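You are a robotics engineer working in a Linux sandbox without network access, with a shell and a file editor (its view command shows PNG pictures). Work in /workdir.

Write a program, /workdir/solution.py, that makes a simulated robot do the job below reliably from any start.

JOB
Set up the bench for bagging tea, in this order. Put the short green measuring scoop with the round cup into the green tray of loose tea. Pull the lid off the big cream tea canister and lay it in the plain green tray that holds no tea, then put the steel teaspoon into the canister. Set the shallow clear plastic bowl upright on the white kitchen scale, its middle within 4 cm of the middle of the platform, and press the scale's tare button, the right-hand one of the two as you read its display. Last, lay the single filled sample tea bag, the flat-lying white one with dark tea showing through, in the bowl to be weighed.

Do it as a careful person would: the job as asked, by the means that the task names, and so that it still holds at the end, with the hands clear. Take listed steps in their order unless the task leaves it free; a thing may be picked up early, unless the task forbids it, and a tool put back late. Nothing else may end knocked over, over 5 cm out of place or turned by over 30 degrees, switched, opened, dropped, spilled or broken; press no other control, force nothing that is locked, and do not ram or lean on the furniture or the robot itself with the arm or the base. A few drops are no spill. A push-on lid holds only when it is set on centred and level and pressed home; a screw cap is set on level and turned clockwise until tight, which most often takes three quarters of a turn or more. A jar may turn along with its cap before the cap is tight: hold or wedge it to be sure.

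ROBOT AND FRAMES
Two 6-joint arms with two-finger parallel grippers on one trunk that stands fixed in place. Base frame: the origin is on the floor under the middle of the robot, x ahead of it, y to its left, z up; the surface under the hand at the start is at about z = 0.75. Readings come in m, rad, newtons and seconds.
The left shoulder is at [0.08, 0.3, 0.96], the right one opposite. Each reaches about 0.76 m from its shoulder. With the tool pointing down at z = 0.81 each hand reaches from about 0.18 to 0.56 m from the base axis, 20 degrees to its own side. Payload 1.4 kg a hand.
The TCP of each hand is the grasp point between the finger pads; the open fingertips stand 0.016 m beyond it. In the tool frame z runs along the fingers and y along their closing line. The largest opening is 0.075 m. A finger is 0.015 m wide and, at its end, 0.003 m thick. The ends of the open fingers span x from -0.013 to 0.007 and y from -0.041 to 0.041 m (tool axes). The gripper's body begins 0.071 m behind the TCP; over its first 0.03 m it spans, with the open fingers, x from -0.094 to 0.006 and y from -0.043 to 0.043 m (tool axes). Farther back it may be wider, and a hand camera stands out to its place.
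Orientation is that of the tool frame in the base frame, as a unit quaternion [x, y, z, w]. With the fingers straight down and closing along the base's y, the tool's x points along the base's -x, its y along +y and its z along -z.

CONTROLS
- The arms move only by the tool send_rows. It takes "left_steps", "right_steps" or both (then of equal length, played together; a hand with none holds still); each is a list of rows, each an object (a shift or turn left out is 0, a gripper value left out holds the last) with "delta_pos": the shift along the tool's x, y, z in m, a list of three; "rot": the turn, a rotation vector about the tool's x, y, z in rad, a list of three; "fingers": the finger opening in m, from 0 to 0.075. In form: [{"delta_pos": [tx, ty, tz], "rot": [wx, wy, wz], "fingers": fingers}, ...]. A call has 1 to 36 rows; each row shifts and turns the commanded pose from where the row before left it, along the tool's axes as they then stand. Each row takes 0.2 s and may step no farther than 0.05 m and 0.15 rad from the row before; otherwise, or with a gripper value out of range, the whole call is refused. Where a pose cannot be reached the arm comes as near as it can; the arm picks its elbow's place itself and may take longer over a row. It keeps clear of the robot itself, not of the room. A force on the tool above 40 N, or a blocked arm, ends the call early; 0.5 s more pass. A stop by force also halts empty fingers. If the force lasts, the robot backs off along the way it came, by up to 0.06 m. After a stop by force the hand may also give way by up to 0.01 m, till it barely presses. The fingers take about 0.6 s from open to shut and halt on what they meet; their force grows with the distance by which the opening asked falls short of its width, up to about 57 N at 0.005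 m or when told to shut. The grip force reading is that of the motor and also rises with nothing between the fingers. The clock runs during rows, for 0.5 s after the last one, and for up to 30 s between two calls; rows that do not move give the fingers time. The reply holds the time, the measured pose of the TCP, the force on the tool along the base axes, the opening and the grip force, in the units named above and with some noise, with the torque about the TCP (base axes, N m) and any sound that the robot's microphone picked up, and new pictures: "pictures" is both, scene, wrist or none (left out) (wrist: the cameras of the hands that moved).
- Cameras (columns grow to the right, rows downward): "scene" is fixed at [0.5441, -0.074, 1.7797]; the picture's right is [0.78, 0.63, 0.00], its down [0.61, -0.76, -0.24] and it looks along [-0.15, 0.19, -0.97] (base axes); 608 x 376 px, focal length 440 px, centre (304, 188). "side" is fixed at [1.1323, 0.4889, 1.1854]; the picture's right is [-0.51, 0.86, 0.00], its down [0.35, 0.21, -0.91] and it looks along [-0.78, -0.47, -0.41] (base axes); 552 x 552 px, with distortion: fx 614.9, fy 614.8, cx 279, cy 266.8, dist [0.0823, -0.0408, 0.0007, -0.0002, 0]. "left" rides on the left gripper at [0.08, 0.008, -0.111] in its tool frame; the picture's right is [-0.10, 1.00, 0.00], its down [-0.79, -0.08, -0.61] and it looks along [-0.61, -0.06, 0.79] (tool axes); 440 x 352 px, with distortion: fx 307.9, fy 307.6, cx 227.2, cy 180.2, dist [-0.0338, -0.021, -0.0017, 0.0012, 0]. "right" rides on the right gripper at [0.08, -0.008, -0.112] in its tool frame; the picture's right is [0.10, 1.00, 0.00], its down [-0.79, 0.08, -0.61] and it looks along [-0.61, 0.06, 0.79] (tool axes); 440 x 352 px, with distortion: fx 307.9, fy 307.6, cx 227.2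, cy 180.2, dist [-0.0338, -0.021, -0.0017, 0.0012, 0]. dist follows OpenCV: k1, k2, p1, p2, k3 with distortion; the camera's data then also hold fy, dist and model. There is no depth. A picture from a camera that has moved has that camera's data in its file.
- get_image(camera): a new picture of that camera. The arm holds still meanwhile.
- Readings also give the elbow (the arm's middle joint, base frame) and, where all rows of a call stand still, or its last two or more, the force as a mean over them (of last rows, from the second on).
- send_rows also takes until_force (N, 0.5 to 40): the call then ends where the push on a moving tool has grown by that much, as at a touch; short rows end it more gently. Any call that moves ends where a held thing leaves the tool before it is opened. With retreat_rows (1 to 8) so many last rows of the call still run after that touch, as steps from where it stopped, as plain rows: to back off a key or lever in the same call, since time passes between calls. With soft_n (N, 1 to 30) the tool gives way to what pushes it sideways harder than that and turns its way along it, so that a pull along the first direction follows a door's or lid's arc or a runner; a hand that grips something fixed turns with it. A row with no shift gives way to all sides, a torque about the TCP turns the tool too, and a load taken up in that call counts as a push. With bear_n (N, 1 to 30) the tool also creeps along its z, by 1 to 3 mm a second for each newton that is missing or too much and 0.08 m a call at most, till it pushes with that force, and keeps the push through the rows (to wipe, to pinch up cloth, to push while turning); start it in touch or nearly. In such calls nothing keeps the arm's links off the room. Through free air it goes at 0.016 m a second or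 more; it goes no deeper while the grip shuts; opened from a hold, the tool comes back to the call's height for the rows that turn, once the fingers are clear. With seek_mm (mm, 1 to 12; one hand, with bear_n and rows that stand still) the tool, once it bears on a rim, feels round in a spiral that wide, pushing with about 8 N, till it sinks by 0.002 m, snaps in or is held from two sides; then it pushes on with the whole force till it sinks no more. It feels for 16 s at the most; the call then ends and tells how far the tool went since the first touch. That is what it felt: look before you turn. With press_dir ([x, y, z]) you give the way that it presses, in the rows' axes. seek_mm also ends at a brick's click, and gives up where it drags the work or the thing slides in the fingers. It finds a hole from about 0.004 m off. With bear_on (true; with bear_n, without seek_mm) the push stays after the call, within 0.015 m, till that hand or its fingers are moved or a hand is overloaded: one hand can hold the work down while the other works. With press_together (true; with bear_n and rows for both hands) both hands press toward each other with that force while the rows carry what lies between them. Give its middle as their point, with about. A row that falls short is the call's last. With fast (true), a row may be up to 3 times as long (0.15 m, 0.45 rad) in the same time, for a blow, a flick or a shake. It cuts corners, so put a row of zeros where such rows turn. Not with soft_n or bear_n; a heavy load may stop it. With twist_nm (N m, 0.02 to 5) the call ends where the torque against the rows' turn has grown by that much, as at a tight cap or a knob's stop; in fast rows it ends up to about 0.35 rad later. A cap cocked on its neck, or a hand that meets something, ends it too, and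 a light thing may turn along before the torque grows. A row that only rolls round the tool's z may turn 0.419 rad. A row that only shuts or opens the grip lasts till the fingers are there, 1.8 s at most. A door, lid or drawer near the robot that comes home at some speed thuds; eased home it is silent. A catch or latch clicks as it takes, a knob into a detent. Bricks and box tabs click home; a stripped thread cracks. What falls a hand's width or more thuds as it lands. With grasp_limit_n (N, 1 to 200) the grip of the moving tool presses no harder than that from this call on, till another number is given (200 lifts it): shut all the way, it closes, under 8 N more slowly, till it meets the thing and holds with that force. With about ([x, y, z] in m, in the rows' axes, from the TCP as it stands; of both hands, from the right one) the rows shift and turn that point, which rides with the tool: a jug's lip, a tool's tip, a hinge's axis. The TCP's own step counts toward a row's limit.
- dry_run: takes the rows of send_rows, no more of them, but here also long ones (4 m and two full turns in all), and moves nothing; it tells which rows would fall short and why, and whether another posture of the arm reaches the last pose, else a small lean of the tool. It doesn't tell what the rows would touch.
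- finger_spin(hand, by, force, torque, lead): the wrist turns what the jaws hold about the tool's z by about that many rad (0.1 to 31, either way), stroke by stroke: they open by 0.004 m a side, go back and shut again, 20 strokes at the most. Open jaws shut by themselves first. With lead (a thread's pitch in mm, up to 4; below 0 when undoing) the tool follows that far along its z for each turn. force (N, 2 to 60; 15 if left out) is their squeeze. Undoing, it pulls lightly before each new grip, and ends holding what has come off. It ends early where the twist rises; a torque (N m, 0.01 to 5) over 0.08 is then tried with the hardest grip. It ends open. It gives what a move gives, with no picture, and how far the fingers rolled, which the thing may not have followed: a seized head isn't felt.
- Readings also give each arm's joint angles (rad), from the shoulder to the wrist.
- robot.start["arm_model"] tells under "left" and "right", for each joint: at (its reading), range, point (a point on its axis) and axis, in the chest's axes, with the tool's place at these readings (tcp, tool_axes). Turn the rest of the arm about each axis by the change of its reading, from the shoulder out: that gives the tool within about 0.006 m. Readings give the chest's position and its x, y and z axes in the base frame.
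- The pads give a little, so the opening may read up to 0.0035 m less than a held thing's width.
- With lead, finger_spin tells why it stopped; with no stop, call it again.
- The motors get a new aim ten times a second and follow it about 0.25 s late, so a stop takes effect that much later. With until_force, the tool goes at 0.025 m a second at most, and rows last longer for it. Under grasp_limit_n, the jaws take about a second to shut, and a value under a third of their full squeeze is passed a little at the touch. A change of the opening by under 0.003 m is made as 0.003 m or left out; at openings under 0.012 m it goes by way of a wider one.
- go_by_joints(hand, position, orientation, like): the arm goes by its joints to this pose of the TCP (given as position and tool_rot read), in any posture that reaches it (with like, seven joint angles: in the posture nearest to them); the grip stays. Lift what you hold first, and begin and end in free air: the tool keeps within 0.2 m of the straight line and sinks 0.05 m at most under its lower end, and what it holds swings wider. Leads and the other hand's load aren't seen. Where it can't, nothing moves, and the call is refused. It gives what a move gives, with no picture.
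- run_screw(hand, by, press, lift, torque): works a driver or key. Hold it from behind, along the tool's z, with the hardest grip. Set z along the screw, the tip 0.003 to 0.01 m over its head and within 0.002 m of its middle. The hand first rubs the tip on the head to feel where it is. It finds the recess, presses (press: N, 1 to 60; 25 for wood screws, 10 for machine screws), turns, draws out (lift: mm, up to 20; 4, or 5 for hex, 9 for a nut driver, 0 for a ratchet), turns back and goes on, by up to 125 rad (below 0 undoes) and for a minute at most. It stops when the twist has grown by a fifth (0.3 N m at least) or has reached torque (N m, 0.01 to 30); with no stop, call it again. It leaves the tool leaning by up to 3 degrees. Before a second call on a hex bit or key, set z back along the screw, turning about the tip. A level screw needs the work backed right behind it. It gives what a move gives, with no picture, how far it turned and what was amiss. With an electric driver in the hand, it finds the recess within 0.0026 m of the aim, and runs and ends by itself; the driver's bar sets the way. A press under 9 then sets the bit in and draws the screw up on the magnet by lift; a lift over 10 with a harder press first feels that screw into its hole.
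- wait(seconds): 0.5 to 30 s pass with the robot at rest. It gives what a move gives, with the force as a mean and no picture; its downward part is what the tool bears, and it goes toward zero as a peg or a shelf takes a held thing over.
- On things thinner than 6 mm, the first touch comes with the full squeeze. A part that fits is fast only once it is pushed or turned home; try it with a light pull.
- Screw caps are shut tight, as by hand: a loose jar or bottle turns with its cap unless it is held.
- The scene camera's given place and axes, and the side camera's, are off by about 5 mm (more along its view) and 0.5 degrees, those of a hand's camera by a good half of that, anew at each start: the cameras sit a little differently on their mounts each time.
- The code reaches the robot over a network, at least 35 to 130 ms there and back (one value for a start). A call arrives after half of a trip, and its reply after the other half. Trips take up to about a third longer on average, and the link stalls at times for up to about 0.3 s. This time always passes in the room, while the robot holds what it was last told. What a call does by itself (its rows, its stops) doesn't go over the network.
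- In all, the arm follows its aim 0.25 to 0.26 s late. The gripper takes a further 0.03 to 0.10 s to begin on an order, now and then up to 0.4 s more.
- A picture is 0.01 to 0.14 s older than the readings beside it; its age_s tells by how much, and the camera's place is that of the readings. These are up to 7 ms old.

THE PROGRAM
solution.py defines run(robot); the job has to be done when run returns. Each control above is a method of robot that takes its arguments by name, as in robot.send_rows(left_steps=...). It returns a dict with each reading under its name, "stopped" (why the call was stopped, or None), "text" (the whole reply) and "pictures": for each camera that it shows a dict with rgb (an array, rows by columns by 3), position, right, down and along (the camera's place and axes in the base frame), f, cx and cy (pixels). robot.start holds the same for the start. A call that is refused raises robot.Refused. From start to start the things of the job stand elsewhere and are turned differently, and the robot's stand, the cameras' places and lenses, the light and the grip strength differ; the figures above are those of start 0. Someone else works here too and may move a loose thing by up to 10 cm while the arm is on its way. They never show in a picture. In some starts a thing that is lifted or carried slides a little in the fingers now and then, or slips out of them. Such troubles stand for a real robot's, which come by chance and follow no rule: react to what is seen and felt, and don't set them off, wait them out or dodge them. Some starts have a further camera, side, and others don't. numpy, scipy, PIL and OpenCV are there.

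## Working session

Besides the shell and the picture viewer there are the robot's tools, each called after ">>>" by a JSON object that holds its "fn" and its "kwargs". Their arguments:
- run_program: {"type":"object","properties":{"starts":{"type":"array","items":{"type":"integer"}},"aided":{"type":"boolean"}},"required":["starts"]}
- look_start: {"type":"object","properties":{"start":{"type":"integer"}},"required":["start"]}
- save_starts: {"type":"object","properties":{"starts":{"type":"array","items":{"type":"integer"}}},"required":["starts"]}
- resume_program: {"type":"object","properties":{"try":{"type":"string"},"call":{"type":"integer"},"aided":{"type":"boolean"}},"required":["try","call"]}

Start 0 reads:
clock: 0.0
left_position: [0.307, 0.3002, 0.8848]
left_tool_rot: [0.0, 1.0, -0.004, 0.002]
left_contact_force: [-1.1, -0.2, -0.1]
left_moment: [-0.02, 0.0, 0.0]
left_opening: 0.0749
left_gripper_force: 0.0
left_joint angles: [-0.005, 0.138, 0.0, 2.063, 0.934, 1.564, -0.003]
left_elbow: [0.1159, 0.3001, 1.2211]
right_position: [0.3968, -0.2973, 0.8846]
right_tool_rot: [-0.005, 1.0, 0.003, 0.0]
right_contact_force: [-0.3, 0.4, 0.1]
right_moment: [-0.01, -0.03, 0.02]
right_opening: 0.0749
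right_gripper_force: 0.1
right_joint angles: [0.005, 0.466, 0.0, 1.63, 1.045, 1.566, -0.003]
right_elbow: [0.198, -0.2991, 1.1961]
chest position: [0.0001, 0.0, 0.9601]
chest axes: [[1.0, 0.0, 0.0], [0.0, 1.0, 0.0], [0.0, 0.0, 1.0]]
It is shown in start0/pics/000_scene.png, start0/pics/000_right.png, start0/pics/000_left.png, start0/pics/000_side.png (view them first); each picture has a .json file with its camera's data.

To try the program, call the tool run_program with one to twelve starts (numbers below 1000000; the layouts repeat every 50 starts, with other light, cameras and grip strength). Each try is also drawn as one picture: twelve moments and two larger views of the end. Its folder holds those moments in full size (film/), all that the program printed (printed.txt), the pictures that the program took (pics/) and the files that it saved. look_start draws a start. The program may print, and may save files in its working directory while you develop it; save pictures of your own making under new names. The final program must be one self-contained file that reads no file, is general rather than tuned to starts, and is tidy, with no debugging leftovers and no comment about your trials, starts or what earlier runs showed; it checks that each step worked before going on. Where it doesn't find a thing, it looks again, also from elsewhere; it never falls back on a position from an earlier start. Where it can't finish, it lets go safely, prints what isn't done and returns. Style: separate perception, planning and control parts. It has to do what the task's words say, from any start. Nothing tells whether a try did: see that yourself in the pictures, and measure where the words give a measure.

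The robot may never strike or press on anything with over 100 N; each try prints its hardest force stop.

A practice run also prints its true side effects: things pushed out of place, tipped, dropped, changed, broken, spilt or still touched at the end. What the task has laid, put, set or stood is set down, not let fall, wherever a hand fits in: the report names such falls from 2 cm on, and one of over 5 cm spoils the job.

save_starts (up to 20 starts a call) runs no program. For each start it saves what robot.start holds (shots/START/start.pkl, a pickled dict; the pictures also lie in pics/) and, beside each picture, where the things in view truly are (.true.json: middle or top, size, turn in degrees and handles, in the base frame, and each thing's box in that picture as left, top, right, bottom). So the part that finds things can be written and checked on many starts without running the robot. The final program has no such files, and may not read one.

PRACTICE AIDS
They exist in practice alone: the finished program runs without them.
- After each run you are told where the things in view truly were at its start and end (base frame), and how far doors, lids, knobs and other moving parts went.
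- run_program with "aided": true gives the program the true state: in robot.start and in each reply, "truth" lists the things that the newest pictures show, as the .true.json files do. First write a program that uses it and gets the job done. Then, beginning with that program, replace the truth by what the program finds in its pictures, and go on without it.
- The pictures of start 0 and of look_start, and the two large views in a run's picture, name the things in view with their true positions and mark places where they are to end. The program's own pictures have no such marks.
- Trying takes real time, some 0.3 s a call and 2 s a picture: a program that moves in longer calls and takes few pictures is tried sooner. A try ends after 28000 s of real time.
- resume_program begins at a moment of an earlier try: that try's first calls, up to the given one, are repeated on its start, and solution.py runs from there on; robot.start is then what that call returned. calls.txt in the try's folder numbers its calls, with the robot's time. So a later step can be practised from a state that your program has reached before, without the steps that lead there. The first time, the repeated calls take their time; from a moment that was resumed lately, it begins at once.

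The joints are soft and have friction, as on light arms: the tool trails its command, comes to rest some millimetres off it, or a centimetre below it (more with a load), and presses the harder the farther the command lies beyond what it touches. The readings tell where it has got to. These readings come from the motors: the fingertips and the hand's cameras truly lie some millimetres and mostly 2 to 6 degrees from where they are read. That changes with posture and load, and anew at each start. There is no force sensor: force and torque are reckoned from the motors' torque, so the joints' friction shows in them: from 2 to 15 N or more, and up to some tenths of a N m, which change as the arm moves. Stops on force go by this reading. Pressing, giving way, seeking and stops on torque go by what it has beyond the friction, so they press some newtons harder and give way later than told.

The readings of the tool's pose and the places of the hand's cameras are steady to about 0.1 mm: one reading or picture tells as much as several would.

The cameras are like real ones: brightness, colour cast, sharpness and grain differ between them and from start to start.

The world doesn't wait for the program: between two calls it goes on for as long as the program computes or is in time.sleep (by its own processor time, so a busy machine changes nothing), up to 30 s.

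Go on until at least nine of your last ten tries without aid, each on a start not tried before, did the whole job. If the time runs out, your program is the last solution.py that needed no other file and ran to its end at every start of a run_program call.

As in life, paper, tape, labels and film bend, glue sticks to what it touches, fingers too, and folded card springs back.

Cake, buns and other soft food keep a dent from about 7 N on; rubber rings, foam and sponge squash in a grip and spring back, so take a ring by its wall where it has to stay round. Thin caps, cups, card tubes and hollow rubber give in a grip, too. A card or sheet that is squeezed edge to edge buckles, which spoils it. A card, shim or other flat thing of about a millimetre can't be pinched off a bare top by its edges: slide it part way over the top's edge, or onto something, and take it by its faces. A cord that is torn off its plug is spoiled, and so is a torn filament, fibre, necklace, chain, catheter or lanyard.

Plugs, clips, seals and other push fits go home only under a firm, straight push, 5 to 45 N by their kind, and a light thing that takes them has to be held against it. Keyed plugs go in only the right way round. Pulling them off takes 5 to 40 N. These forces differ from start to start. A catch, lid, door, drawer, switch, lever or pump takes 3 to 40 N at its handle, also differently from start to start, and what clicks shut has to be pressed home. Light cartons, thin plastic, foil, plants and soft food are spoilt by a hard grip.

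```bash
cd /workdir; ls -laR . | head -50; cat start0/pics/*.json; nproc; free -g; python3 -c "import numpy, scipy, cv2, PIL; print(numpy.__version__, scipy.__version__, cv2.__version__, PIL.__version__)"; pip list 2>/dev/null
```

```text
.:
total 16
drwxr-xr-x  4 agent agent 4096 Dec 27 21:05 .
drwxr-xr-x 22 root  root  4096 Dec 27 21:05 ..
drwxr-xr-x  2 agent agent 4096 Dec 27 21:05 pics
drwxr-xr-x  3 agent agent 4096 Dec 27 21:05 start0

./pics:
total 8
drwxr-xr-x 2 agent agent 4096 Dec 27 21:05 .
drwxr-xr-x 4 agent agent 4096 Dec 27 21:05 ..

./start0:
total 12
drwxr-xr-x 3 agent agent 4096 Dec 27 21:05 .
drwxr-xr-x 4 agent agent 4096 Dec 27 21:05 ..
drwxr-xr-x 2 agent agent 4096 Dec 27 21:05 pics

./start0/pics:
total 1224
drwxr-xr-x 2 agent agent   4096 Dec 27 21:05 .
drwxr-xr-x 3 agent agent   4096 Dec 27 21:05 ..
-rw-r--r-- 1 agent agent    278 Jan  1  1970 000_left.json
-rw-r--r-- 1 agent agent 208410 Jan  1  1970 000_left.png
-rw-r--r-- 1 agent agent    278 Jan  1  1970 000_right.json
-rw-r--r-- 1 agent agent 188677 Jan  1  1970 000_right.png
-rw-r--r-- 1 agent agent    196 Jan  1  1970 000_scene.json
-rw-r--r-- 1 agent agent 413701 Jan  1  1970 000_scene.png
-rw-r--r-- 1 agent agent    277 Jan  1  1970 000_side.json
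-rw-r--r-- 1 agent agent 406325 Jan  1  1970 000_side.png
{"position": [0.227, 0.3093, 0.9962], "right": [0.0971, 0.9953, -0.0049], "down": [0.7837, -0.0734, 0.6168], "along": [0.6135, -0.0638, -0.7872], "f": 307.9, "cx": 227.2, "cy": 180.2, "fy": 307.6, "dist": [-0.0338, -0.021, -0.0017, 0.0012, 0], "model": "radial", "age_s": 0.042}{"position": [0.3163, -0.3061, 0.9974], "right": [-0.1067, 0.9942, 0.0077], "down": [0.7862, 0.0796, 0.6129], "along": [0.6088, 0.0715, -0.7901], "f": 307.9, "cx": 227.2, "cy": 180.2, "fy": 307.6, "dist": [-0.0338, -0.021, -0.0017, 0.0012, 0], "model": "radial", "age_s": 0.049}{"position": [0.5441, -0.074, 1.7797], "right": [0.7794, 0.6265, 0.0], "down": [0.6077, -0.756, -0.2433], "along": [-0.1525, 0.1897, -0.9699], "f": 440.2, "cx": 304.0, "cy": 188.0, "age_s": 0.102}{"position": [1.1323, 0.4889, 1.1854], "right": [-0.5145, 0.8575, 0.0], "down": [0.3515, 0.2109, -0.9121], "along": [-0.7822, -0.4692, -0.4099], "f": 614.9, "cx": 279.0, "cy": 266.8, "fy": 614.8, "dist": [0.0823, -0.0408, 0.0007, -0.0002, 0], "model": "radial", "age_s": 0.099}2
               total        used        free      shared  buff/cache   available
Mem:               3           0           3           0           0           3
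Swap:              0           0           0
2.3.5 1.16.1 4.12.0 12.3.0
```

View /workdir/start0/pics/000_scene.png

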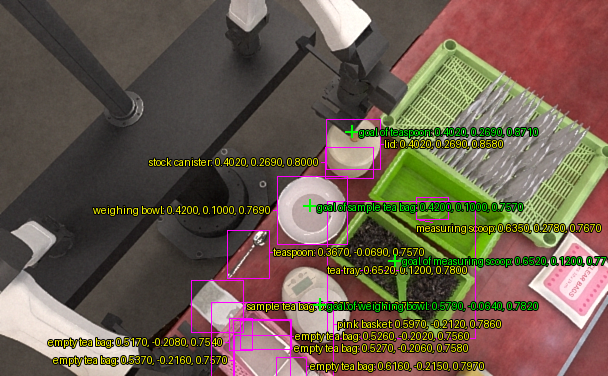

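View /workdir/start0/pics/000_side.png

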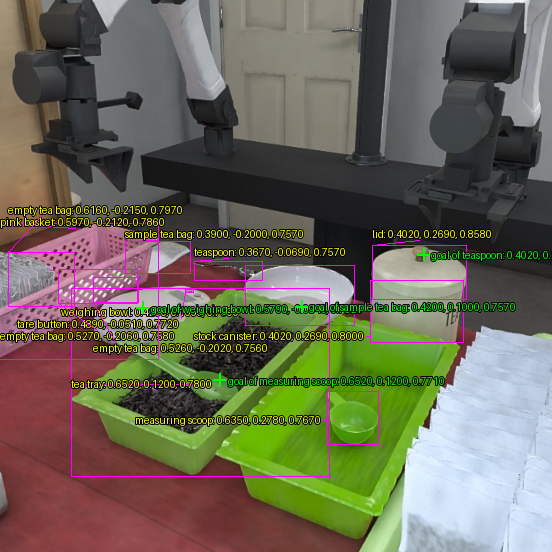

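View /workdir/start0/pics/000_left.png

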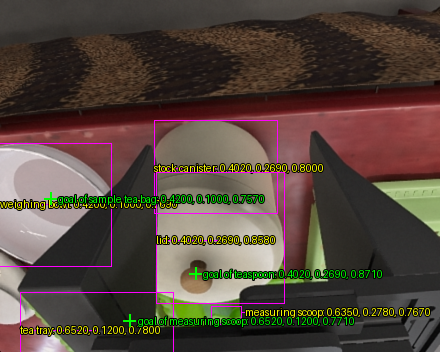

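View /workdir/start0/pics/000_right.png

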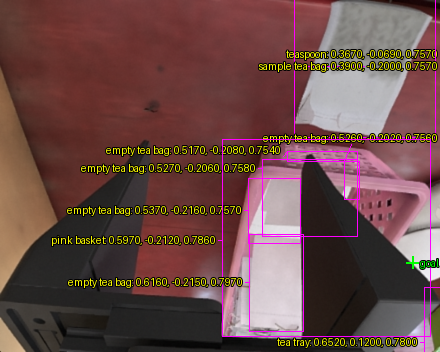

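>>> {"fn": "save_starts", "kwargs": {"starts": [0,1,2,3,4,5,6,7,8,9,10,11,12,13,14,15,16,17,18,19]}}

```text
shots/0: start.pkl, pics/000_scene.true.json, pics/000_right.true.json, pics/000_left.true.json, pics/000_side.true.json
shots/1: start.pkl, pics/000_scene.true.json, pics/000_right.true.json, pics/000_left.true.json, pics/000_side.true.json
shots/2: start.pkl, pics/000_scene.true.json, pics/000_right.true.json, pics/000_left.true.json, pics/000_side.true.json
shots/3: start.pkl, pics/000_scene.true.json, pics/000_right.true.json, pics/000_left.true.json, pics/000_side.true.json
shots/4: start.pkl, pics/000_scene.true.json, pics/000_right.true.json, pics/000_left.true.json, pics/000_side.true.json
shots/5: start.pkl, pics/000_scene.true.json, pics/000_right.true.json, pics/000_left.true.json, pics/000_side.true.json
shots/6: start.pkl, pics/000_scene.true.json, pics/000_right.true.json, pics/000_left.true.json, pics/000_side.true.json
shots/7: start.pkl, pics/000_scene.true.json, pics/000_right.true.json, pics/000_left.true.json, pics/000_side.true.json
shots/8: start.pkl, pics/000_scene.true.json, pics/000_right.true.json, pics/000_left.true.json, pics/000_side.true.json
shots/9: start.pkl, pics/000_scene.true.json, pics/000_right.true.json, pics/000_left.true.json, pics/000_side.true.json
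shots/10: start.pkl, pics/000_scene.true.json, pics/000_right.true.json, pics/000_left.true.json, pics/000_side.true.json
shots/11: start.pkl, pics/000_scene.true.json, pics/000_right.true.json, pics/000_left.true.json, pics/000_side.true.json
shots/12: start.pkl, pics/000_scene.true.json, pics/000_right.true.json, pics/000_left.true.json, pics/000_side.true.json
shots/13: start.pkl, pics/000_scene.true.json, pics/000_right.true.json, pics/000_left.true.json, pics/000_side.true.json
shots/14: start.pkl, pics/000_scene.true.json, pics/000_right.true.json, pics/000_left.true.json, pics/000_side.true.json
shots/15: start.pkl, pics/000_scene.true.json, pics/000_right.true.json, pics/000_left.true.json, pics/000_side.true.json
shots/16: start.pkl, pics/000_scene.true.json, pics/000_right.true.json, pics/000_left.true.json, pics/000_side.true.json
shots/17: start.pkl, pics/000_scene.true.json, pics/000_right.true.json, pics/000_left.true.json, pics/000_side.true.json
shots/18: start.pkl, pics/000_scene.true.json, pics/000_right.true.json, pics/000_left.true.json, pics/000_side.true.json
shots/19: start.pkl, pics/000_scene.true.json, pics/000_right.true.json, pics/000_left.true.json, pics/000_side.true.json
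```

```bash
cd /workdir; ls -laR shots/0; python3 - <<'E'
import pickle, json
d=pickle.load(open('shots/0/start.pkl','rb'))
for k,v in d.items():
    if k=='pictures':
        for c,p in v.items():
            print(c,{kk:(vv.shape if kk=='rgb' else vv) for kk,vv in p.items()})
    else: print(k,':',v)
for c in ['scene','left','right','side']:
    print(c); 
    t=json.load(open(f'shots/0/pics/000_{c}.true.json'))
    print(json.dumps(t)[:6000])
E
```

```text
shots/0:
total 2488
drwxr-xr-x  3 agent agent    4096 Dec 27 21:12 .
drwxr-xr-x 22 agent agent    4096 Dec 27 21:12 ..
drwxr-xr-x  2 agent agent    4096 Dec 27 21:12 pics
-rw-r--r--  1 agent agent 2534613 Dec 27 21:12 start.pkl

shots/0/pics:
total 1208
drwxr-xr-x 2 agent agent   4096 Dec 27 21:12 .
drwxr-xr-x 3 agent agent   4096 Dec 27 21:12 ..
-rw-r--r-- 1 agent agent    278 Jan  1  1970 000_left.json
-rw-r--r-- 1 agent agent 200260 Jan  1  1970 000_left.png
-rw-r--r-- 1 agent agent   2668 Jan  1  1970 000_left.true.json
-rw-r--r-- 1 agent agent    278 Jan  1  1970 000_right.json
-rw-r--r-- 1 agent agent 177824 Jan  1  1970 000_right.png
-rw-r--r-- 1 agent agent   2783 Jan  1  1970 000_right.true.json
-rw-r--r-- 1 agent agent    196 Jan  1  1970 000_scene.json
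-rw-r--r-- 1 agent agent 406765 Jan  1  1970 000_scene.png
-rw-r--r-- 1 agent agent   2902 Jan  1  1970 000_scene.true.json
-rw-r--r-- 1 agent agent    277 Jan  1  1970 000_side.json
-rw-r--r-- 1 agent agent 403186 Jan  1  1970 000_side.png
-rw-r--r-- 1 agent agent   2866 Jan  1  1970 000_side.true.json
stopped : None
text : clock: 0.0
left_position: [0.307, 0.3002, 0.8848]
left_tool_rot: [0.0, 1.0, -0.004, 0.002]
left_contact_force: [-1.1, -0.2, -0.1]
left_moment: [-0.02, 0.0, 0.0]
left_opening: 0.0749
left_gripper_force: 0.0
left_joint angles: [-0.005, 0.138, 0.0, 2.063, 0.934, 1.564, -0.003]
left_elbow: [0.1159, 0.3001, 1.2211]
right_position: [0.3968, -0.2973, 0.8846]
right_tool_rot: [-0.005, 1.0, 0.003, 0.0]
right_contact_force: [-0.3, 0.4, 0.1]
right_moment: [-0.01, -0.03, 0.02]
right_opening: 0.0749
right_gripper_force: 0.1
right_joint angles: [0.005, 0.466, 0.0, 1.63, 1.045, 1.566, -0.003]
right_elbow: [0.198, -0.2991, 1.1961]
chest position: [0.0001, 0.0, 0.9601]
chest axes: [[1.0, 0.0, 0.0], [0.0, 1.0, 0.0], [0.0, 0.0, 1.0]]
clock : 0.0
left_position : [0.307, 0.3002, 0.8848]
left_tool_rot : [0.0, 1.0, -0.004, 0.002]
left_contact_force : [-1.1, -0.2, -0.1]
left_moment : [-0.02, 0.0, 0.0]
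left_opening : 0.0749
left_gripper_force : 0.0
left_joint angles : [-0.005, 0.138, 0.0, 2.063, 0.934, 1.564, -0.003]
left_elbow : [0.1159, 0.3001, 1.2211]
right_position : [0.3968, -0.2973, 0.8846]
right_tool_rot : [-0.005, 1.0, 0.003, 0.0]
right_contact_force : [-0.3, 0.4, 0.1]
right_moment : [-0.01, -0.03, 0.02]
right_opening : 0.0749
right_gripper_force : 0.1
right_joint angles : [0.005, 0.466, 0.0, 1.63, 1.045, 1.566, -0.003]
right_elbow : [0.198, -0.2991, 1.1961]
chest position : [0.0001, 0.0, 0.9601]
chest axes : [[1.0, 0.0, 0.0], [0.0, 1.0, 0.0], [0.0, 0.0, 1.0]]
scene {'position': array([ 0.5441, -0.074 ,  1.7797]), 'right': array([0.7794, 0.6265, 0.    ]), 'down': array([ 0.6077, -0.756 , -0.2433]), 'along': array([-0.1525,  0.1897, -0.9699]), 'f': 440.2, 'cx': 304.0, 'cy': 188.0, 'age_s': 0.102, 'rgb': (376, 608, 3)}
right {'position': array([ 0.3163, -0.3061,  0.9974]), 'right': array([-0.1067,  0.9942,  0.0077]), 'down': array([0.7862, 0.0796, 0.6129]), 'along': array([ 0.6088,  0.0715, -0.7901]), 'f': 307.9, 'cx': 227.2, 'cy': 180.2, 'fy': 307.6, 'dist': array([-0.0338, -0.021 , -0.0017,  0.0012,  0.    ]), 'model': 'radial', 'age_s': 0.049, 'rgb': (352, 440, 3)}
left {'position': array([0.227 , 0.3093, 0.9962]), 'right': array([ 0.0971,  0.9953, -0.0049]), 'down': array([ 0.7837, -0.0734,  0.6168]), 'along': array([ 0.6135, -0.0638, -0.7872]), 'f': 307.9, 'cx': 227.2, 'cy': 180.2, 'fy': 307.6, 'dist': array([-0.0338, -0.021 , -0.0017,  0.0012,  0.    ]), 'model': 'radial', 'age_s': 0.042, 'rgb': (352, 440, 3)}
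side {'position': array([1.1323, 0.4889, 1.1854]), 'right': array([-0.5145,  0.8575,  0.    ]), 'down': array([ 0.3515,  0.2109, -0.9121]), 'along': array([-0.7822, -0.4692, -0.4099]), 'f': 614.9, 'cx': 279.0, 'cy': 266.8, 'fy': 614.8, 'dist': array([ 0.0823, -0.0408,  0.0007, -0.0002,  0.    ]), 'model': 'radial', 'age_s': 0.099, 'rgb': (552, 552, 3)}
arm_model : {'left': {'at': [-0.00489, 0.13788, 0.0, 2.06385, 0.9341, 1.56347, -0.00401], 'range': [[-2.58309, 3.01942], [-1.53589, 2.05949], [0.0, 0.0], [0.03491, 3.05433], [-1.53589, 1.53589], [0.03491, 3.10669], [-2.05949, 2.05949]], 'point': [[0.06, 0.3, -0.0409], [0.08, 0.3001, 0.0], [0.08, 0.3001, 0.0], [0.1163, 0.3003, 0.2615], [0.3495, 0.3014, 0.1654], [0.3894, 0.3016, 0.0916], [0.3501, 0.3012, 0.0561]], 'axis': [[0.0, 0.0, -1.0], [-0.0049, 1.0, 0.0], [0.0, 0.0, 0.0], [-0.0049, 1.0, 0.0], [-0.0049, 1.0, 0.0], [1.0, 0.0049, 0.0057], [-0.0057, 0.0073, 1.0]], 'slides': [False, False, False, False, False, False, False], 'tcp': [0.3069, 0.3002, -0.0751], 'tool_axes': [[-1.0, -0.0008, -0.0057], [-0.0008, 1.0, -0.0073], [0.0057, -0.0073, -1.0]]}, 'right': {'at': [0.00593, 0.46548, 0.0, 1.63066, 1.04475, 1.56469, -0.00384], 'range': [[-2.58309, 3.01942], [-1.53589, 2.05949], [0.0, 0.0], [0.03491, 3.05433], [-1.53589, 1.53589], [0.03491, 3.10669], [-2.05949, 2.05949]], 'point': [[0.06, -0.3, -0.0409], [0.08, -0.2999, 0.0], [0.08, -0.2999, 0.0], [0.1985, -0.2992, 0.2359], [0.4405, -0.2977, 0.165], [0.4801, -0.2975, 0.091], [0.4406, -0.2975, 0.0557]], 'axis': [[0.0, 0.0, 1.0], [-0.0059, 1.0, 0.0], [0.0, 0.0, 0.0], [-0.0059, 1.0, 0.0], [-0.0059, 1.0, 0.0], [-1.0, -0.0059, -0.0008], [0.0007, 0.006, -1.0]], 'slides': [False, False, False, False, False, False, False], 'tcp': [0.3967, -0.2972, -0.0754], 'tool_axes': [[-1.0, -0.0097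, -0.0008], [-0.0097, 0.9999, 0.006], [0.0007, 0.006, -1.0]]}}
scene
{"time_s": 0.0, "things": [{"name": "measuring scoop", "centre": [0.635, 0.278, 0.767], "size": [0.074, 0.051, 0.025], "yaw": -123.0, "tilt": 0, "foot_top_z": [0.754, 0.779], "box": [416, 197, 448, 219]}, {"name": "tea tray", "centre": [0.652, 0.12, 0.78], "size": [0.155, 0.289, 0.06], "yaw": -88.0, "tilt": 0, "foot_top_z": [0.75, 0.81], "box": [327, 201, 475, 338]}, {"name": "stock canister", "centre": [0.402, 0.269, 0.8], "size": [0.116, 0.116, 0.1], "yaw": 165.0, "tilt": 0, "foot_top_z": [0.75, 0.85], "box": [325, 147, 373, 178]}, {"name": "spare tray", "top": [0.641, 0.286, 0.754], "size": [0.11, 0.242], "yaw": -87.0}, {"name": "teaspoon", "centre": [0.367, -0.069, 0.757], "size": [0.14, 0.029, 0.014], "yaw": 89.0, "tilt": 0, "foot_top_z": [0.75, 0.764], "handles": [[0.367, -0.088, 0.757]], "box": [227, 230, 269, 278]}, {"name": "weighing bowl", "centre": [0.42, 0.1, 0.769], "size": [0.159, 0.159, 0.038], "yaw": -90.0, "tilt": 0, "foot_top_z": [0.75, 0.788], "box": [277, 176, 347, 244]}, {"name": "scale platform", "top": [0.579, -0.064, 0.782], "size": [0.1, 0.1], "yaw": -90.0}, {"name": "tare button", "centre": [0.489, -0.051, 0.772], "handles": [[0.489, -0.051, 0.774]], "moves": "slides", "axis": [0.12, -0.03, -0.99], "now": -0.0, "shut_open": [0.0, 0.002]}, {"name": "sample tea bag", "centre": [0.39, -0.2, 0.757], "size": [0.072, 0.016, 0.1], "yaw": -90.0, "tilt": 93, "foot_top_z": [0.746, 0.768], "box": [191, 280, 243, 332]}, {"name": "lid", "centre": [0.402, 0.269, 0.858], "size": [0.122, 0.122, 0.044], "yaw": 165.0, "tilt": 0, "foot_top_z": [0.836, 0.88], "handles": [[0.402, 0.269, 0.875]], "box": [326, 119, 380, 169]}, {"name": "empty tea bag", "centre": [0.517, -0.208, 0.754], "corners": [[0.569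, -0.243, 0.754], [0.565, -0.168, 0.755], [0.462, -0.173, 0.755], [0.465, -0.248, 0.754]], "top_z": 0.755, "box": [229, 318, 252, 350]}, {"name": "empty tea bag", "centre": [0.527, -0.206, 0.758], "corners": [[0.576, -0.245, 0.759], [0.577, -0.17, 0.759], [0.473, -0.168, 0.757], [0.473, -0.243, 0.758]], "top_z": 0.76, "box": [233, 320, 290, 376]}, {"name": "empty tea bag", "centre": [0.526, -0.202, 0.756], "corners": [[0.578, -0.237, 0.757], [0.574, -0.162, 0.757], [0.47, -0.167, 0.756], [0.474, -0.242, 0.756]], "top_z": 0.758, "box": [240, 319, 291, 349]}, {"name": "empty tea bag", "centre": [0.537, -0.216, 0.757], "corners": [[0.592, -0.186, 0.759], [0.489, -0.172, 0.757], [0.479, -0.246, 0.757], [0.582, -0.26, 0.757]], "top_z": 0.759, "box": [234, 335, 290, 376]}, {"name": "pink basket", "centre": [0.597, -0.212, 0.786], "size": [0.136, 0.312, 0.073], "yaw": -91.0, "tilt": 0, "foot_top_z": [0.75, 0.823], "box": [211, 302, 333, 376]}, {"name": "empty tea bag", "centre": [0.616, -0.215, 0.797], "corners": [[0.633, -0.179, 0.844], [0.588, -0.177, 0.754], [0.584, -0.251, 0.754], [0.632, -0.254, 0.843]], "top_z": 0.844, "box": [276, 357, 306, 376]}]}
left
{"time_s": 0.0, "things": [{"name": "measuring scoop", "centre": [0.635, 0.278, 0.767], "size": [0.074, 0.051, 0.025], "yaw": -123.0, "tilt": 0, "foot_top_z": [0.754, 0.779], "box": [211, 306, 241, 324]}, {"name": "tea tray", "centre": [0.652, 0.12, 0.78], "size": [0.155, 0.289, 0.06], "yaw": -88.0, "tilt": 0, "foot_top_z": [0.75, 0.81], "box": [20, 292, 173, 368]}, {"name": "stock canister", "centre": [0.402, 0.269, 0.8], "size": [0.116, 0.116, 0.1], "yaw": 165.0, "tilt": 0, "foot_top_z": [0.75, 0.85], "box": [154, 120, 277, 213]}, {"name": "spare tray", "top": [0.641, 0.286, 0.754], "size": [0.11, 0.242], "yaw": -87.0},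 {"name": "teaspoon", "centre": [0.367, -0.069, 0.757], "size": [0.14, 0.029, 0.014], "yaw": 89.0, "tilt": 0, "foot_top_z": [0.75, 0.764], "handles": [[0.367, -0.088, 0.757]]}, {"name": "weighing bowl", "centre": [0.42, 0.1, 0.769], "size": [0.159, 0.159, 0.038], "yaw": -90.0, "tilt": 0, "foot_top_z": [0.75, 0.788], "box": [-6, 143, 111, 266]}, {"name": "scale platform", "top": [0.579, -0.064, 0.782], "size": [0.1, 0.1], "yaw": -90.0}, {"name": "tare button", "centre": [0.489, -0.051, 0.772], "handles": [[0.489, -0.051, 0.774]], "moves": "slides", "axis": [0.12, -0.03, -0.99], "now": -0.0, "shut_open": [0.0, 0.002]}, {"name": "sample tea bag", "centre": [0.39, -0.2, 0.757], "size": [0.072, 0.016, 0.1], "yaw": -90.0, "tilt": 93, "foot_top_z": [0.746, 0.768]}, {"name": "lid", "centre": [0.402, 0.269, 0.858], "size": [0.122, 0.122, 0.044], "yaw": 165.0, "tilt": 0, "foot_top_z": [0.836, 0.88], "handles": [[0.402, 0.269, 0.875]], "box": [156, 172, 284, 303]}, {"name": "empty tea bag", "centre": [0.517, -0.208, 0.754], "corners": [[0.569, -0.243, 0.754], [0.565, -0.168, 0.755], [0.462, -0.173, 0.755], [0.465, -0.248, 0.754]], "top_z": 0.755}, {"name": "empty tea bag", "centre": [0.527, -0.206, 0.758], "corners": [[0.576, -0.245, 0.759], [0.577, -0.17, 0.759], [0.473, -0.168, 0.757], [0.473, -0.243, 0.758]], "top_z": 0.76}, {"name": "empty tea bag", "centre": [0.526, -0.202, 0.756], "corners": [[0.578, -0.237, 0.757], [0.574, -0.162, 0.757], [0.47, -0.167, 0.756], [0.474, -0.242, 0.756]], "top_z": 0.758}, {"name": "empty tea bag", "centre": [0.537, -0.216, 0.757], "corners": [[0.592, -0.186, 0.759], [0.489, -0.172, 0.757], [0.479, -0.246, 0.757], [0.582, -0.26, 0.757]], "top_z": 0.759}, {"name": "pink basket", "centre": [0.597, -0.212, 0.786], "size": [0.136, 0.312, 0.073], "yaw":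 -91.0, "tilt": 0, "foot_top_z": [0.75, 0.823]}, {"name": "empty tea bag", "centre": [0.616, -0.215, 0.797], "corners": [[0.633, -0.179, 0.844], [0.588, -0.177, 0.754], [0.584, -0.251, 0.754], [0.632, -0.254, 0.843]], "top_z": 0.844}]}
right
{"time_s": 0.0, "things": [{"name": "measuring scoop", "centre": [0.635, 0.278, 0.767], "size": [0.074, 0.051, 0.025], "yaw": -123.0, "tilt": 0, "foot_top_z": [0.754, 0.779]}, {"name": "tea tray", "centre": [0.652, 0.12, 0.78], "size": [0.155, 0.289, 0.06], "yaw": -88.0, "tilt": 0, "foot_top_z": [0.75, 0.81], "box": [424, 287, 460, 363]}, {"name": "stock canister", "centre": [0.402, 0.269, 0.8], "size": [0.116, 0.116, 0.1], "yaw": 165.0, "tilt": 0, "foot_top_z": [0.75, 0.85]}, {"name": "spare tray", "top": [0.641, 0.286, 0.754], "size": [0.11, 0.242], "yaw": -87.0}, {"name": "teaspoon", "centre": [0.367, -0.069, 0.757], "size": [0.14, 0.029, 0.014], "yaw": 89.0, "tilt": 0, "foot_top_z": [0.75, 0.764], "handles": [[0.367, -0.088, 0.757]], "box": [444, 46, 460, 61]}, {"name": "weighing bowl", "centre": [0.42, 0.1, 0.769], "size": [0.159, 0.159, 0.038], "yaw": -90.0, "tilt": 0, "foot_top_z": [0.75, 0.788]}, {"name": "scale platform", "top": [0.579, -0.064, 0.782], "size": [0.1, 0.1], "yaw": -90.0}, {"name": "tare button", "centre": [0.489, -0.051, 0.772], "handles": [[0.489, -0.051, 0.774]], "moves": "slides", "axis": [0.12, -0.03, -0.99], "now": -0.0, "shut_open": [0.0, 0.002]}, {"name": "sample tea bag", "centre": [0.39, -0.2, 0.757], "size": [0.072, 0.016, 0.1], "yaw": -90.0, "tilt": 93, "foot_top_z": [0.746, 0.768], "box": [294, -2, 435, 137]}, {"name": "lid", "centre": [0.402, 0.269, 0.858], "size": [0.122, 0.122, 0.044], "yaw": 165.0, "tilt": 0, "foot_top_z": [0.836, 0.88], "handles": [[0.402, 0.269, 0.875]]}, {"name": "empty tea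 bag", "centre": [0.517, -0.208, 0.754], "corners": [[0.569, -0.243, 0.754], [0.565, -0.168, 0.755], [0.462, -0.173, 0.755], [0.465, -0.248, 0.754]], "top_z": 0.755, "box": [287, 151, 357, 161]}, {"name": "empty tea bag", "centre": [0.527, -0.206, 0.758], "corners": [[0.576, -0.245, 0.759], [0.577, -0.17, 0.759], [0.473, -0.168, 0.757], [0.473, -0.243, 0.758]], "top_z": 0.76, "box": [262, 159, 357, 236]}, {"name": "empty tea bag", "centre": [0.526, -0.202, 0.756], "corners": [[0.578, -0.237, 0.757], [0.574, -0.162, 0.757], [0.47, -0.167, 0.756], [0.474, -0.242, 0.756]], "top_z": 0.758, "box": [344, 161, 359, 199]}, {"name": "empty tea bag", "centre": [0.537, -0.216, 0.757], "corners": [[0.592, -0.186, 0.759], [0.489, -0.172, 0.757], [0.479, -0.246, 0.757], [0.582, -0.26, 0.757]], "top_z": 0.759, "box": [248, 178, 300, 243]}, {"name": "pink basket", "centre": [0.597, -0.212, 0.786], "size": [0.136, 0.312, 0.073], "yaw": -91.0, "tilt": 0, "foot_top_z": [0.75, 0.823], "box": [222, 139, 430, 336]}, {"name": "empty tea bag", "centre": [0.616, -0.215, 0.797], "corners": [[0.633, -0.179, 0.844], [0.588, -0.177, 0.754], [0.584, -0.251, 0.754], [0.632, -0.254, 0.843]], "top_z": 0.844, "box": [249, 234, 303, 331]}]}
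side
{"time_s": 0.0, "things": [{"name": "measuring scoop", "centre": [0.635, 0.278, 0.767], "size": [0.074, 0.051, 0.025], "yaw": -123.0, "tilt": 0, "foot_top_z": [0.754, 0.779], "box": [327, 391, 378, 444]}, {"name": "tea tray", "centre": [0.652, 0.12, 0.78], "size": [0.155, 0.289, 0.06], "yaw": -88.0, "tilt": 0, "foot_top_z": [0.75, 0.81], "box": [71, 288, 329, 476]}, {"name": "stock canister", "centre": [0.402, 0.269, 0.8], "size": [0.116, 0.116, 0.1], "yaw": 165.0, "tilt": 0, "foot_top_z": [0.75, 0.85], "box": [370, 280, 463, 342]}, {"name": "spare tray", "top": [0.641, 0.286, 0.754], "size": [0.11, 0.242], "yaw": -87.0}, {"name": "teaspoon", "centre": [0.367, -0.069, 0.757], "size": [0.14, 0.029, 0.014], "yaw": 89.0, "tilt": 0, "foot_top_z": [0.75, 0.764], "handles": [[0.367, -0.088, 0.757]], "box": [194, 261, 262, 280]}, {"name": "weighing bowl", "centre": [0.42, 0.1, 0.769], "size": [0.159, 0.159, 0.038], "yaw": -90.0, "tilt": 0, "foot_top_z": [0.75, 0.788], "box": [245, 265, 354, 325]}, {"name": "scale platform", "top": [0.579, -0.064, 0.782], "size": [0.1, 0.1], "yaw": -90.0}, {"name": "tare button", "centre": [0.489, -0.051, 0.772], "handles": [[0.489, -0.051, 0.774]], "moves": "slides", "axis": [0.12, -0.03, -0.99], "now": -0.0, "shut_open": [0.0, 0.002], "box": [185, 289, 193, 292]}, {"name": "sample tea bag", "centre": [0.39, -0.2, 0.757], "size": [0.072, 0.016, 0.1], "yaw": -90.0, "tilt": 93, "foot_top_z": [0.746, 0.768], "box": [125, 241, 190, 273]}, {"name": "lid", "centre": [0.402, 0.269, 0.858], "size": [0.122, 0.122, 0.044], "yaw": 165.0, "tilt": 0, "foot_top_z": [0.836, 0.88], "handles": [[0.402, 0.269, 0.875]], "box": [372, 245, 466, 299]}, {"name": "empty tea bag", "centre": [0.517, -0.208, 0.754], "corners": [[0.569, -0.243, 0.754], [0.565, -0.168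, 0.755], [0.462, -0.173, 0.755], [0.465, -0.248, 0.754]], "top_z": 0.755}, {"name": "empty tea bag", "centre": [0.527, -0.206, 0.758], "corners": [[0.576, -0.245, 0.759], [0.577, -0.17, 0.759], [0.473, -0.168, 0.757], [0.473, -0.243, 0.758]], "top_z": 0.76, "box": [58, 269, 137, 303]}, {"name": "empty tea bag", "centre": [0.526, -0.202, 0.756], "corners": [[0.578, -0.237, 0.757], [0.574, -0.162, 0.757], [0.47, -0.167, 0.756], [0.474, -0.242, 0.756]], "top_z": 0.758, "box": [93, 277, 138, 302]}, {"name": "empty tea bag", "centre": [0.537, -0.216, 0.757], "corners": [[0.592, -0.186, 0.759], [0.489, -0.172, 0.757], [0.479, -0.246, 0.757], [0.582, -0.26, 0.757]], "top_z": 0.759}, {"name": "pink basket", "centre": [0.597, -0.212, 0.786], "size": [0.136, 0.312, 0.073], "yaw": -91.0, "tilt": 0, "foot_top_z": [0.75, 0.823], "box": [-8, 223, 158, 359]}, {"name": "empty tea bag", "centre": [0.616, -0.215, 0.797], "corners": [[0.633, -0.179, 0.844], [0.588, -0.177, 0.754], [0.584, -0.251, 0.754], [0.632, -0.254, 0.843]], "top_z": 0.844, "box": [8, 252, 74, 306]}]}
```

>>> {"fn": "save_starts", "kwargs": {"starts": [20,21,22,23,24,25,26,27,28,29,30,31,32,33,34,35,36,37,38,39]}}

```text
shots/20: start.pkl, pics/000_scene.true.json, pics/000_right.true.json, pics/000_left.true.json, pics/000_side.true.json
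shots/21: start.pkl, pics/000_scene.true.json, pics/000_right.true.json, pics/000_left.true.json, pics/000_side.true.json
shots/22: start.pkl, pics/000_scene.true.json, pics/000_right.true.json, pics/000_left.true.json, pics/000_side.true.json
shots/23: start.pkl, pics/000_scene.true.json, pics/000_right.true.json, pics/000_left.true.json, pics/000_side.true.json
shots/24: start.pkl, pics/000_scene.true.json, pics/000_right.true.json, pics/000_left.true.json, pics/000_side.true.json
shots/25: start.pkl, pics/000_scene.true.json, pics/000_right.true.json, pics/000_left.true.json, pics/000_side.true.json
shots/26: start.pkl, pics/000_scene.true.json, pics/000_right.true.json, pics/000_left.true.json, pics/000_side.true.json
shots/27: start.pkl, pics/000_scene.true.json, pics/000_right.true.json, pics/000_left.true.json, pics/000_side.true.json
shots/28: start.pkl, pics/000_scene.true.json, pics/000_right.true.json, pics/000_left.true.json, pics/000_side.true.json
shots/29: start.pkl, pics/000_scene.true.json, pics/000_right.true.json, pics/000_left.true.json, pics/000_side.true.json
shots/30: start.pkl, pics/000_scene.true.json, pics/000_right.true.json, pics/000_left.true.json, pics/000_side.true.json
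shots/31: start.pkl, pics/000_scene.true.json, pics/000_right.true.json, pics/000_left.true.json, pics/000_side.true.json
shots/32: start.pkl, pics/000_scene.true.json, pics/000_right.true.json, pics/000_left.true.json, pics/000_side.true.json
shots/33: start.pkl, pics/000_scene.true.json, pics/000_right.true.json, pics/000_left.true.json, pics/000_side.true.json
shots/34: start.pkl, pics/000_scene.true.json, pics/000_right.true.json, pics/000_left.true.json, pics/000_side.true.json
shots/35: start.pkl, pics/000_scene.true.json, pics/000_right.true.json, pics/000_left.true.json, pics/000_side.true.json
shots/36: start.pkl, pics/000_scene.true.json, pics/000_right.true.json, pics/000_left.true.json, pics/000_side.true.json
shots/37: start.pkl, pics/000_scene.true.json, pics/000_right.true.json, pics/000_left.true.json, pics/000_side.true.json
shots/38: start.pkl, pics/000_scene.true.json, pics/000_right.true.json, pics/000_left.true.json, pics/000_side.true.json
shots/39: start.pkl, pics/000_scene.true.json, pics/000_right.true.json, pics/000_left.true.json, pics/000_side.true.json
```

```bash
cd /workdir; mkdir -p view tools; cat > tools/sheet.py <<'E'
import sys, cv2, numpy as np
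def sheet(imgs, cols, labels=None, scale=1.0):
    imgs=[cv2.resize(i,None,fx=scale,fy=scale,interpolation=cv2.INTER_AREA if scale<1 else cv2.INTER_CUBIC) if scale!=1 else i.copy() for i in imgs]
    h=max(i.shape[0] for i in imgs); w=max(i.shape[1] for i in imgs)
    rows=(len(imgs)+cols-1)//cols
    S=np.zeros((rows*h,cols*w,3),np.uint8)
    for k,i in enumerate(imgs):
        r,c=divmod(k,cols)
        S[r*h:r*h+i.shape[0],c*w:c*w+i.shape[1]]=i
        if labels: cv2.putText(S,str(labels[k]),(c*w+4,r*h+18),cv2.FONT_HERSHEY_SIMPLEX,0.6,(0,255,255),2)
    return S
if __name__=='__main__':
    out=sys.argv[1]; cols=int(sys.argv[2]); sc=float(sys.argv[3]); fs=sys.argv[4:]
    cv2.imwrite(out,sheet([cv2.imread(f) for f in fs],cols,[f.split('/')[1]+':'+f.split('/')[-1][:-4] if '/' in f else f for f in fs],sc))
E
python3 tools/sheet.py view/a.png 3 1 $(for i in 0 1 2 3 4 5 6 7 8 9 10 11; do echo shots/$i/pics/000_scene.png; done)
```

```text
(no output)
```

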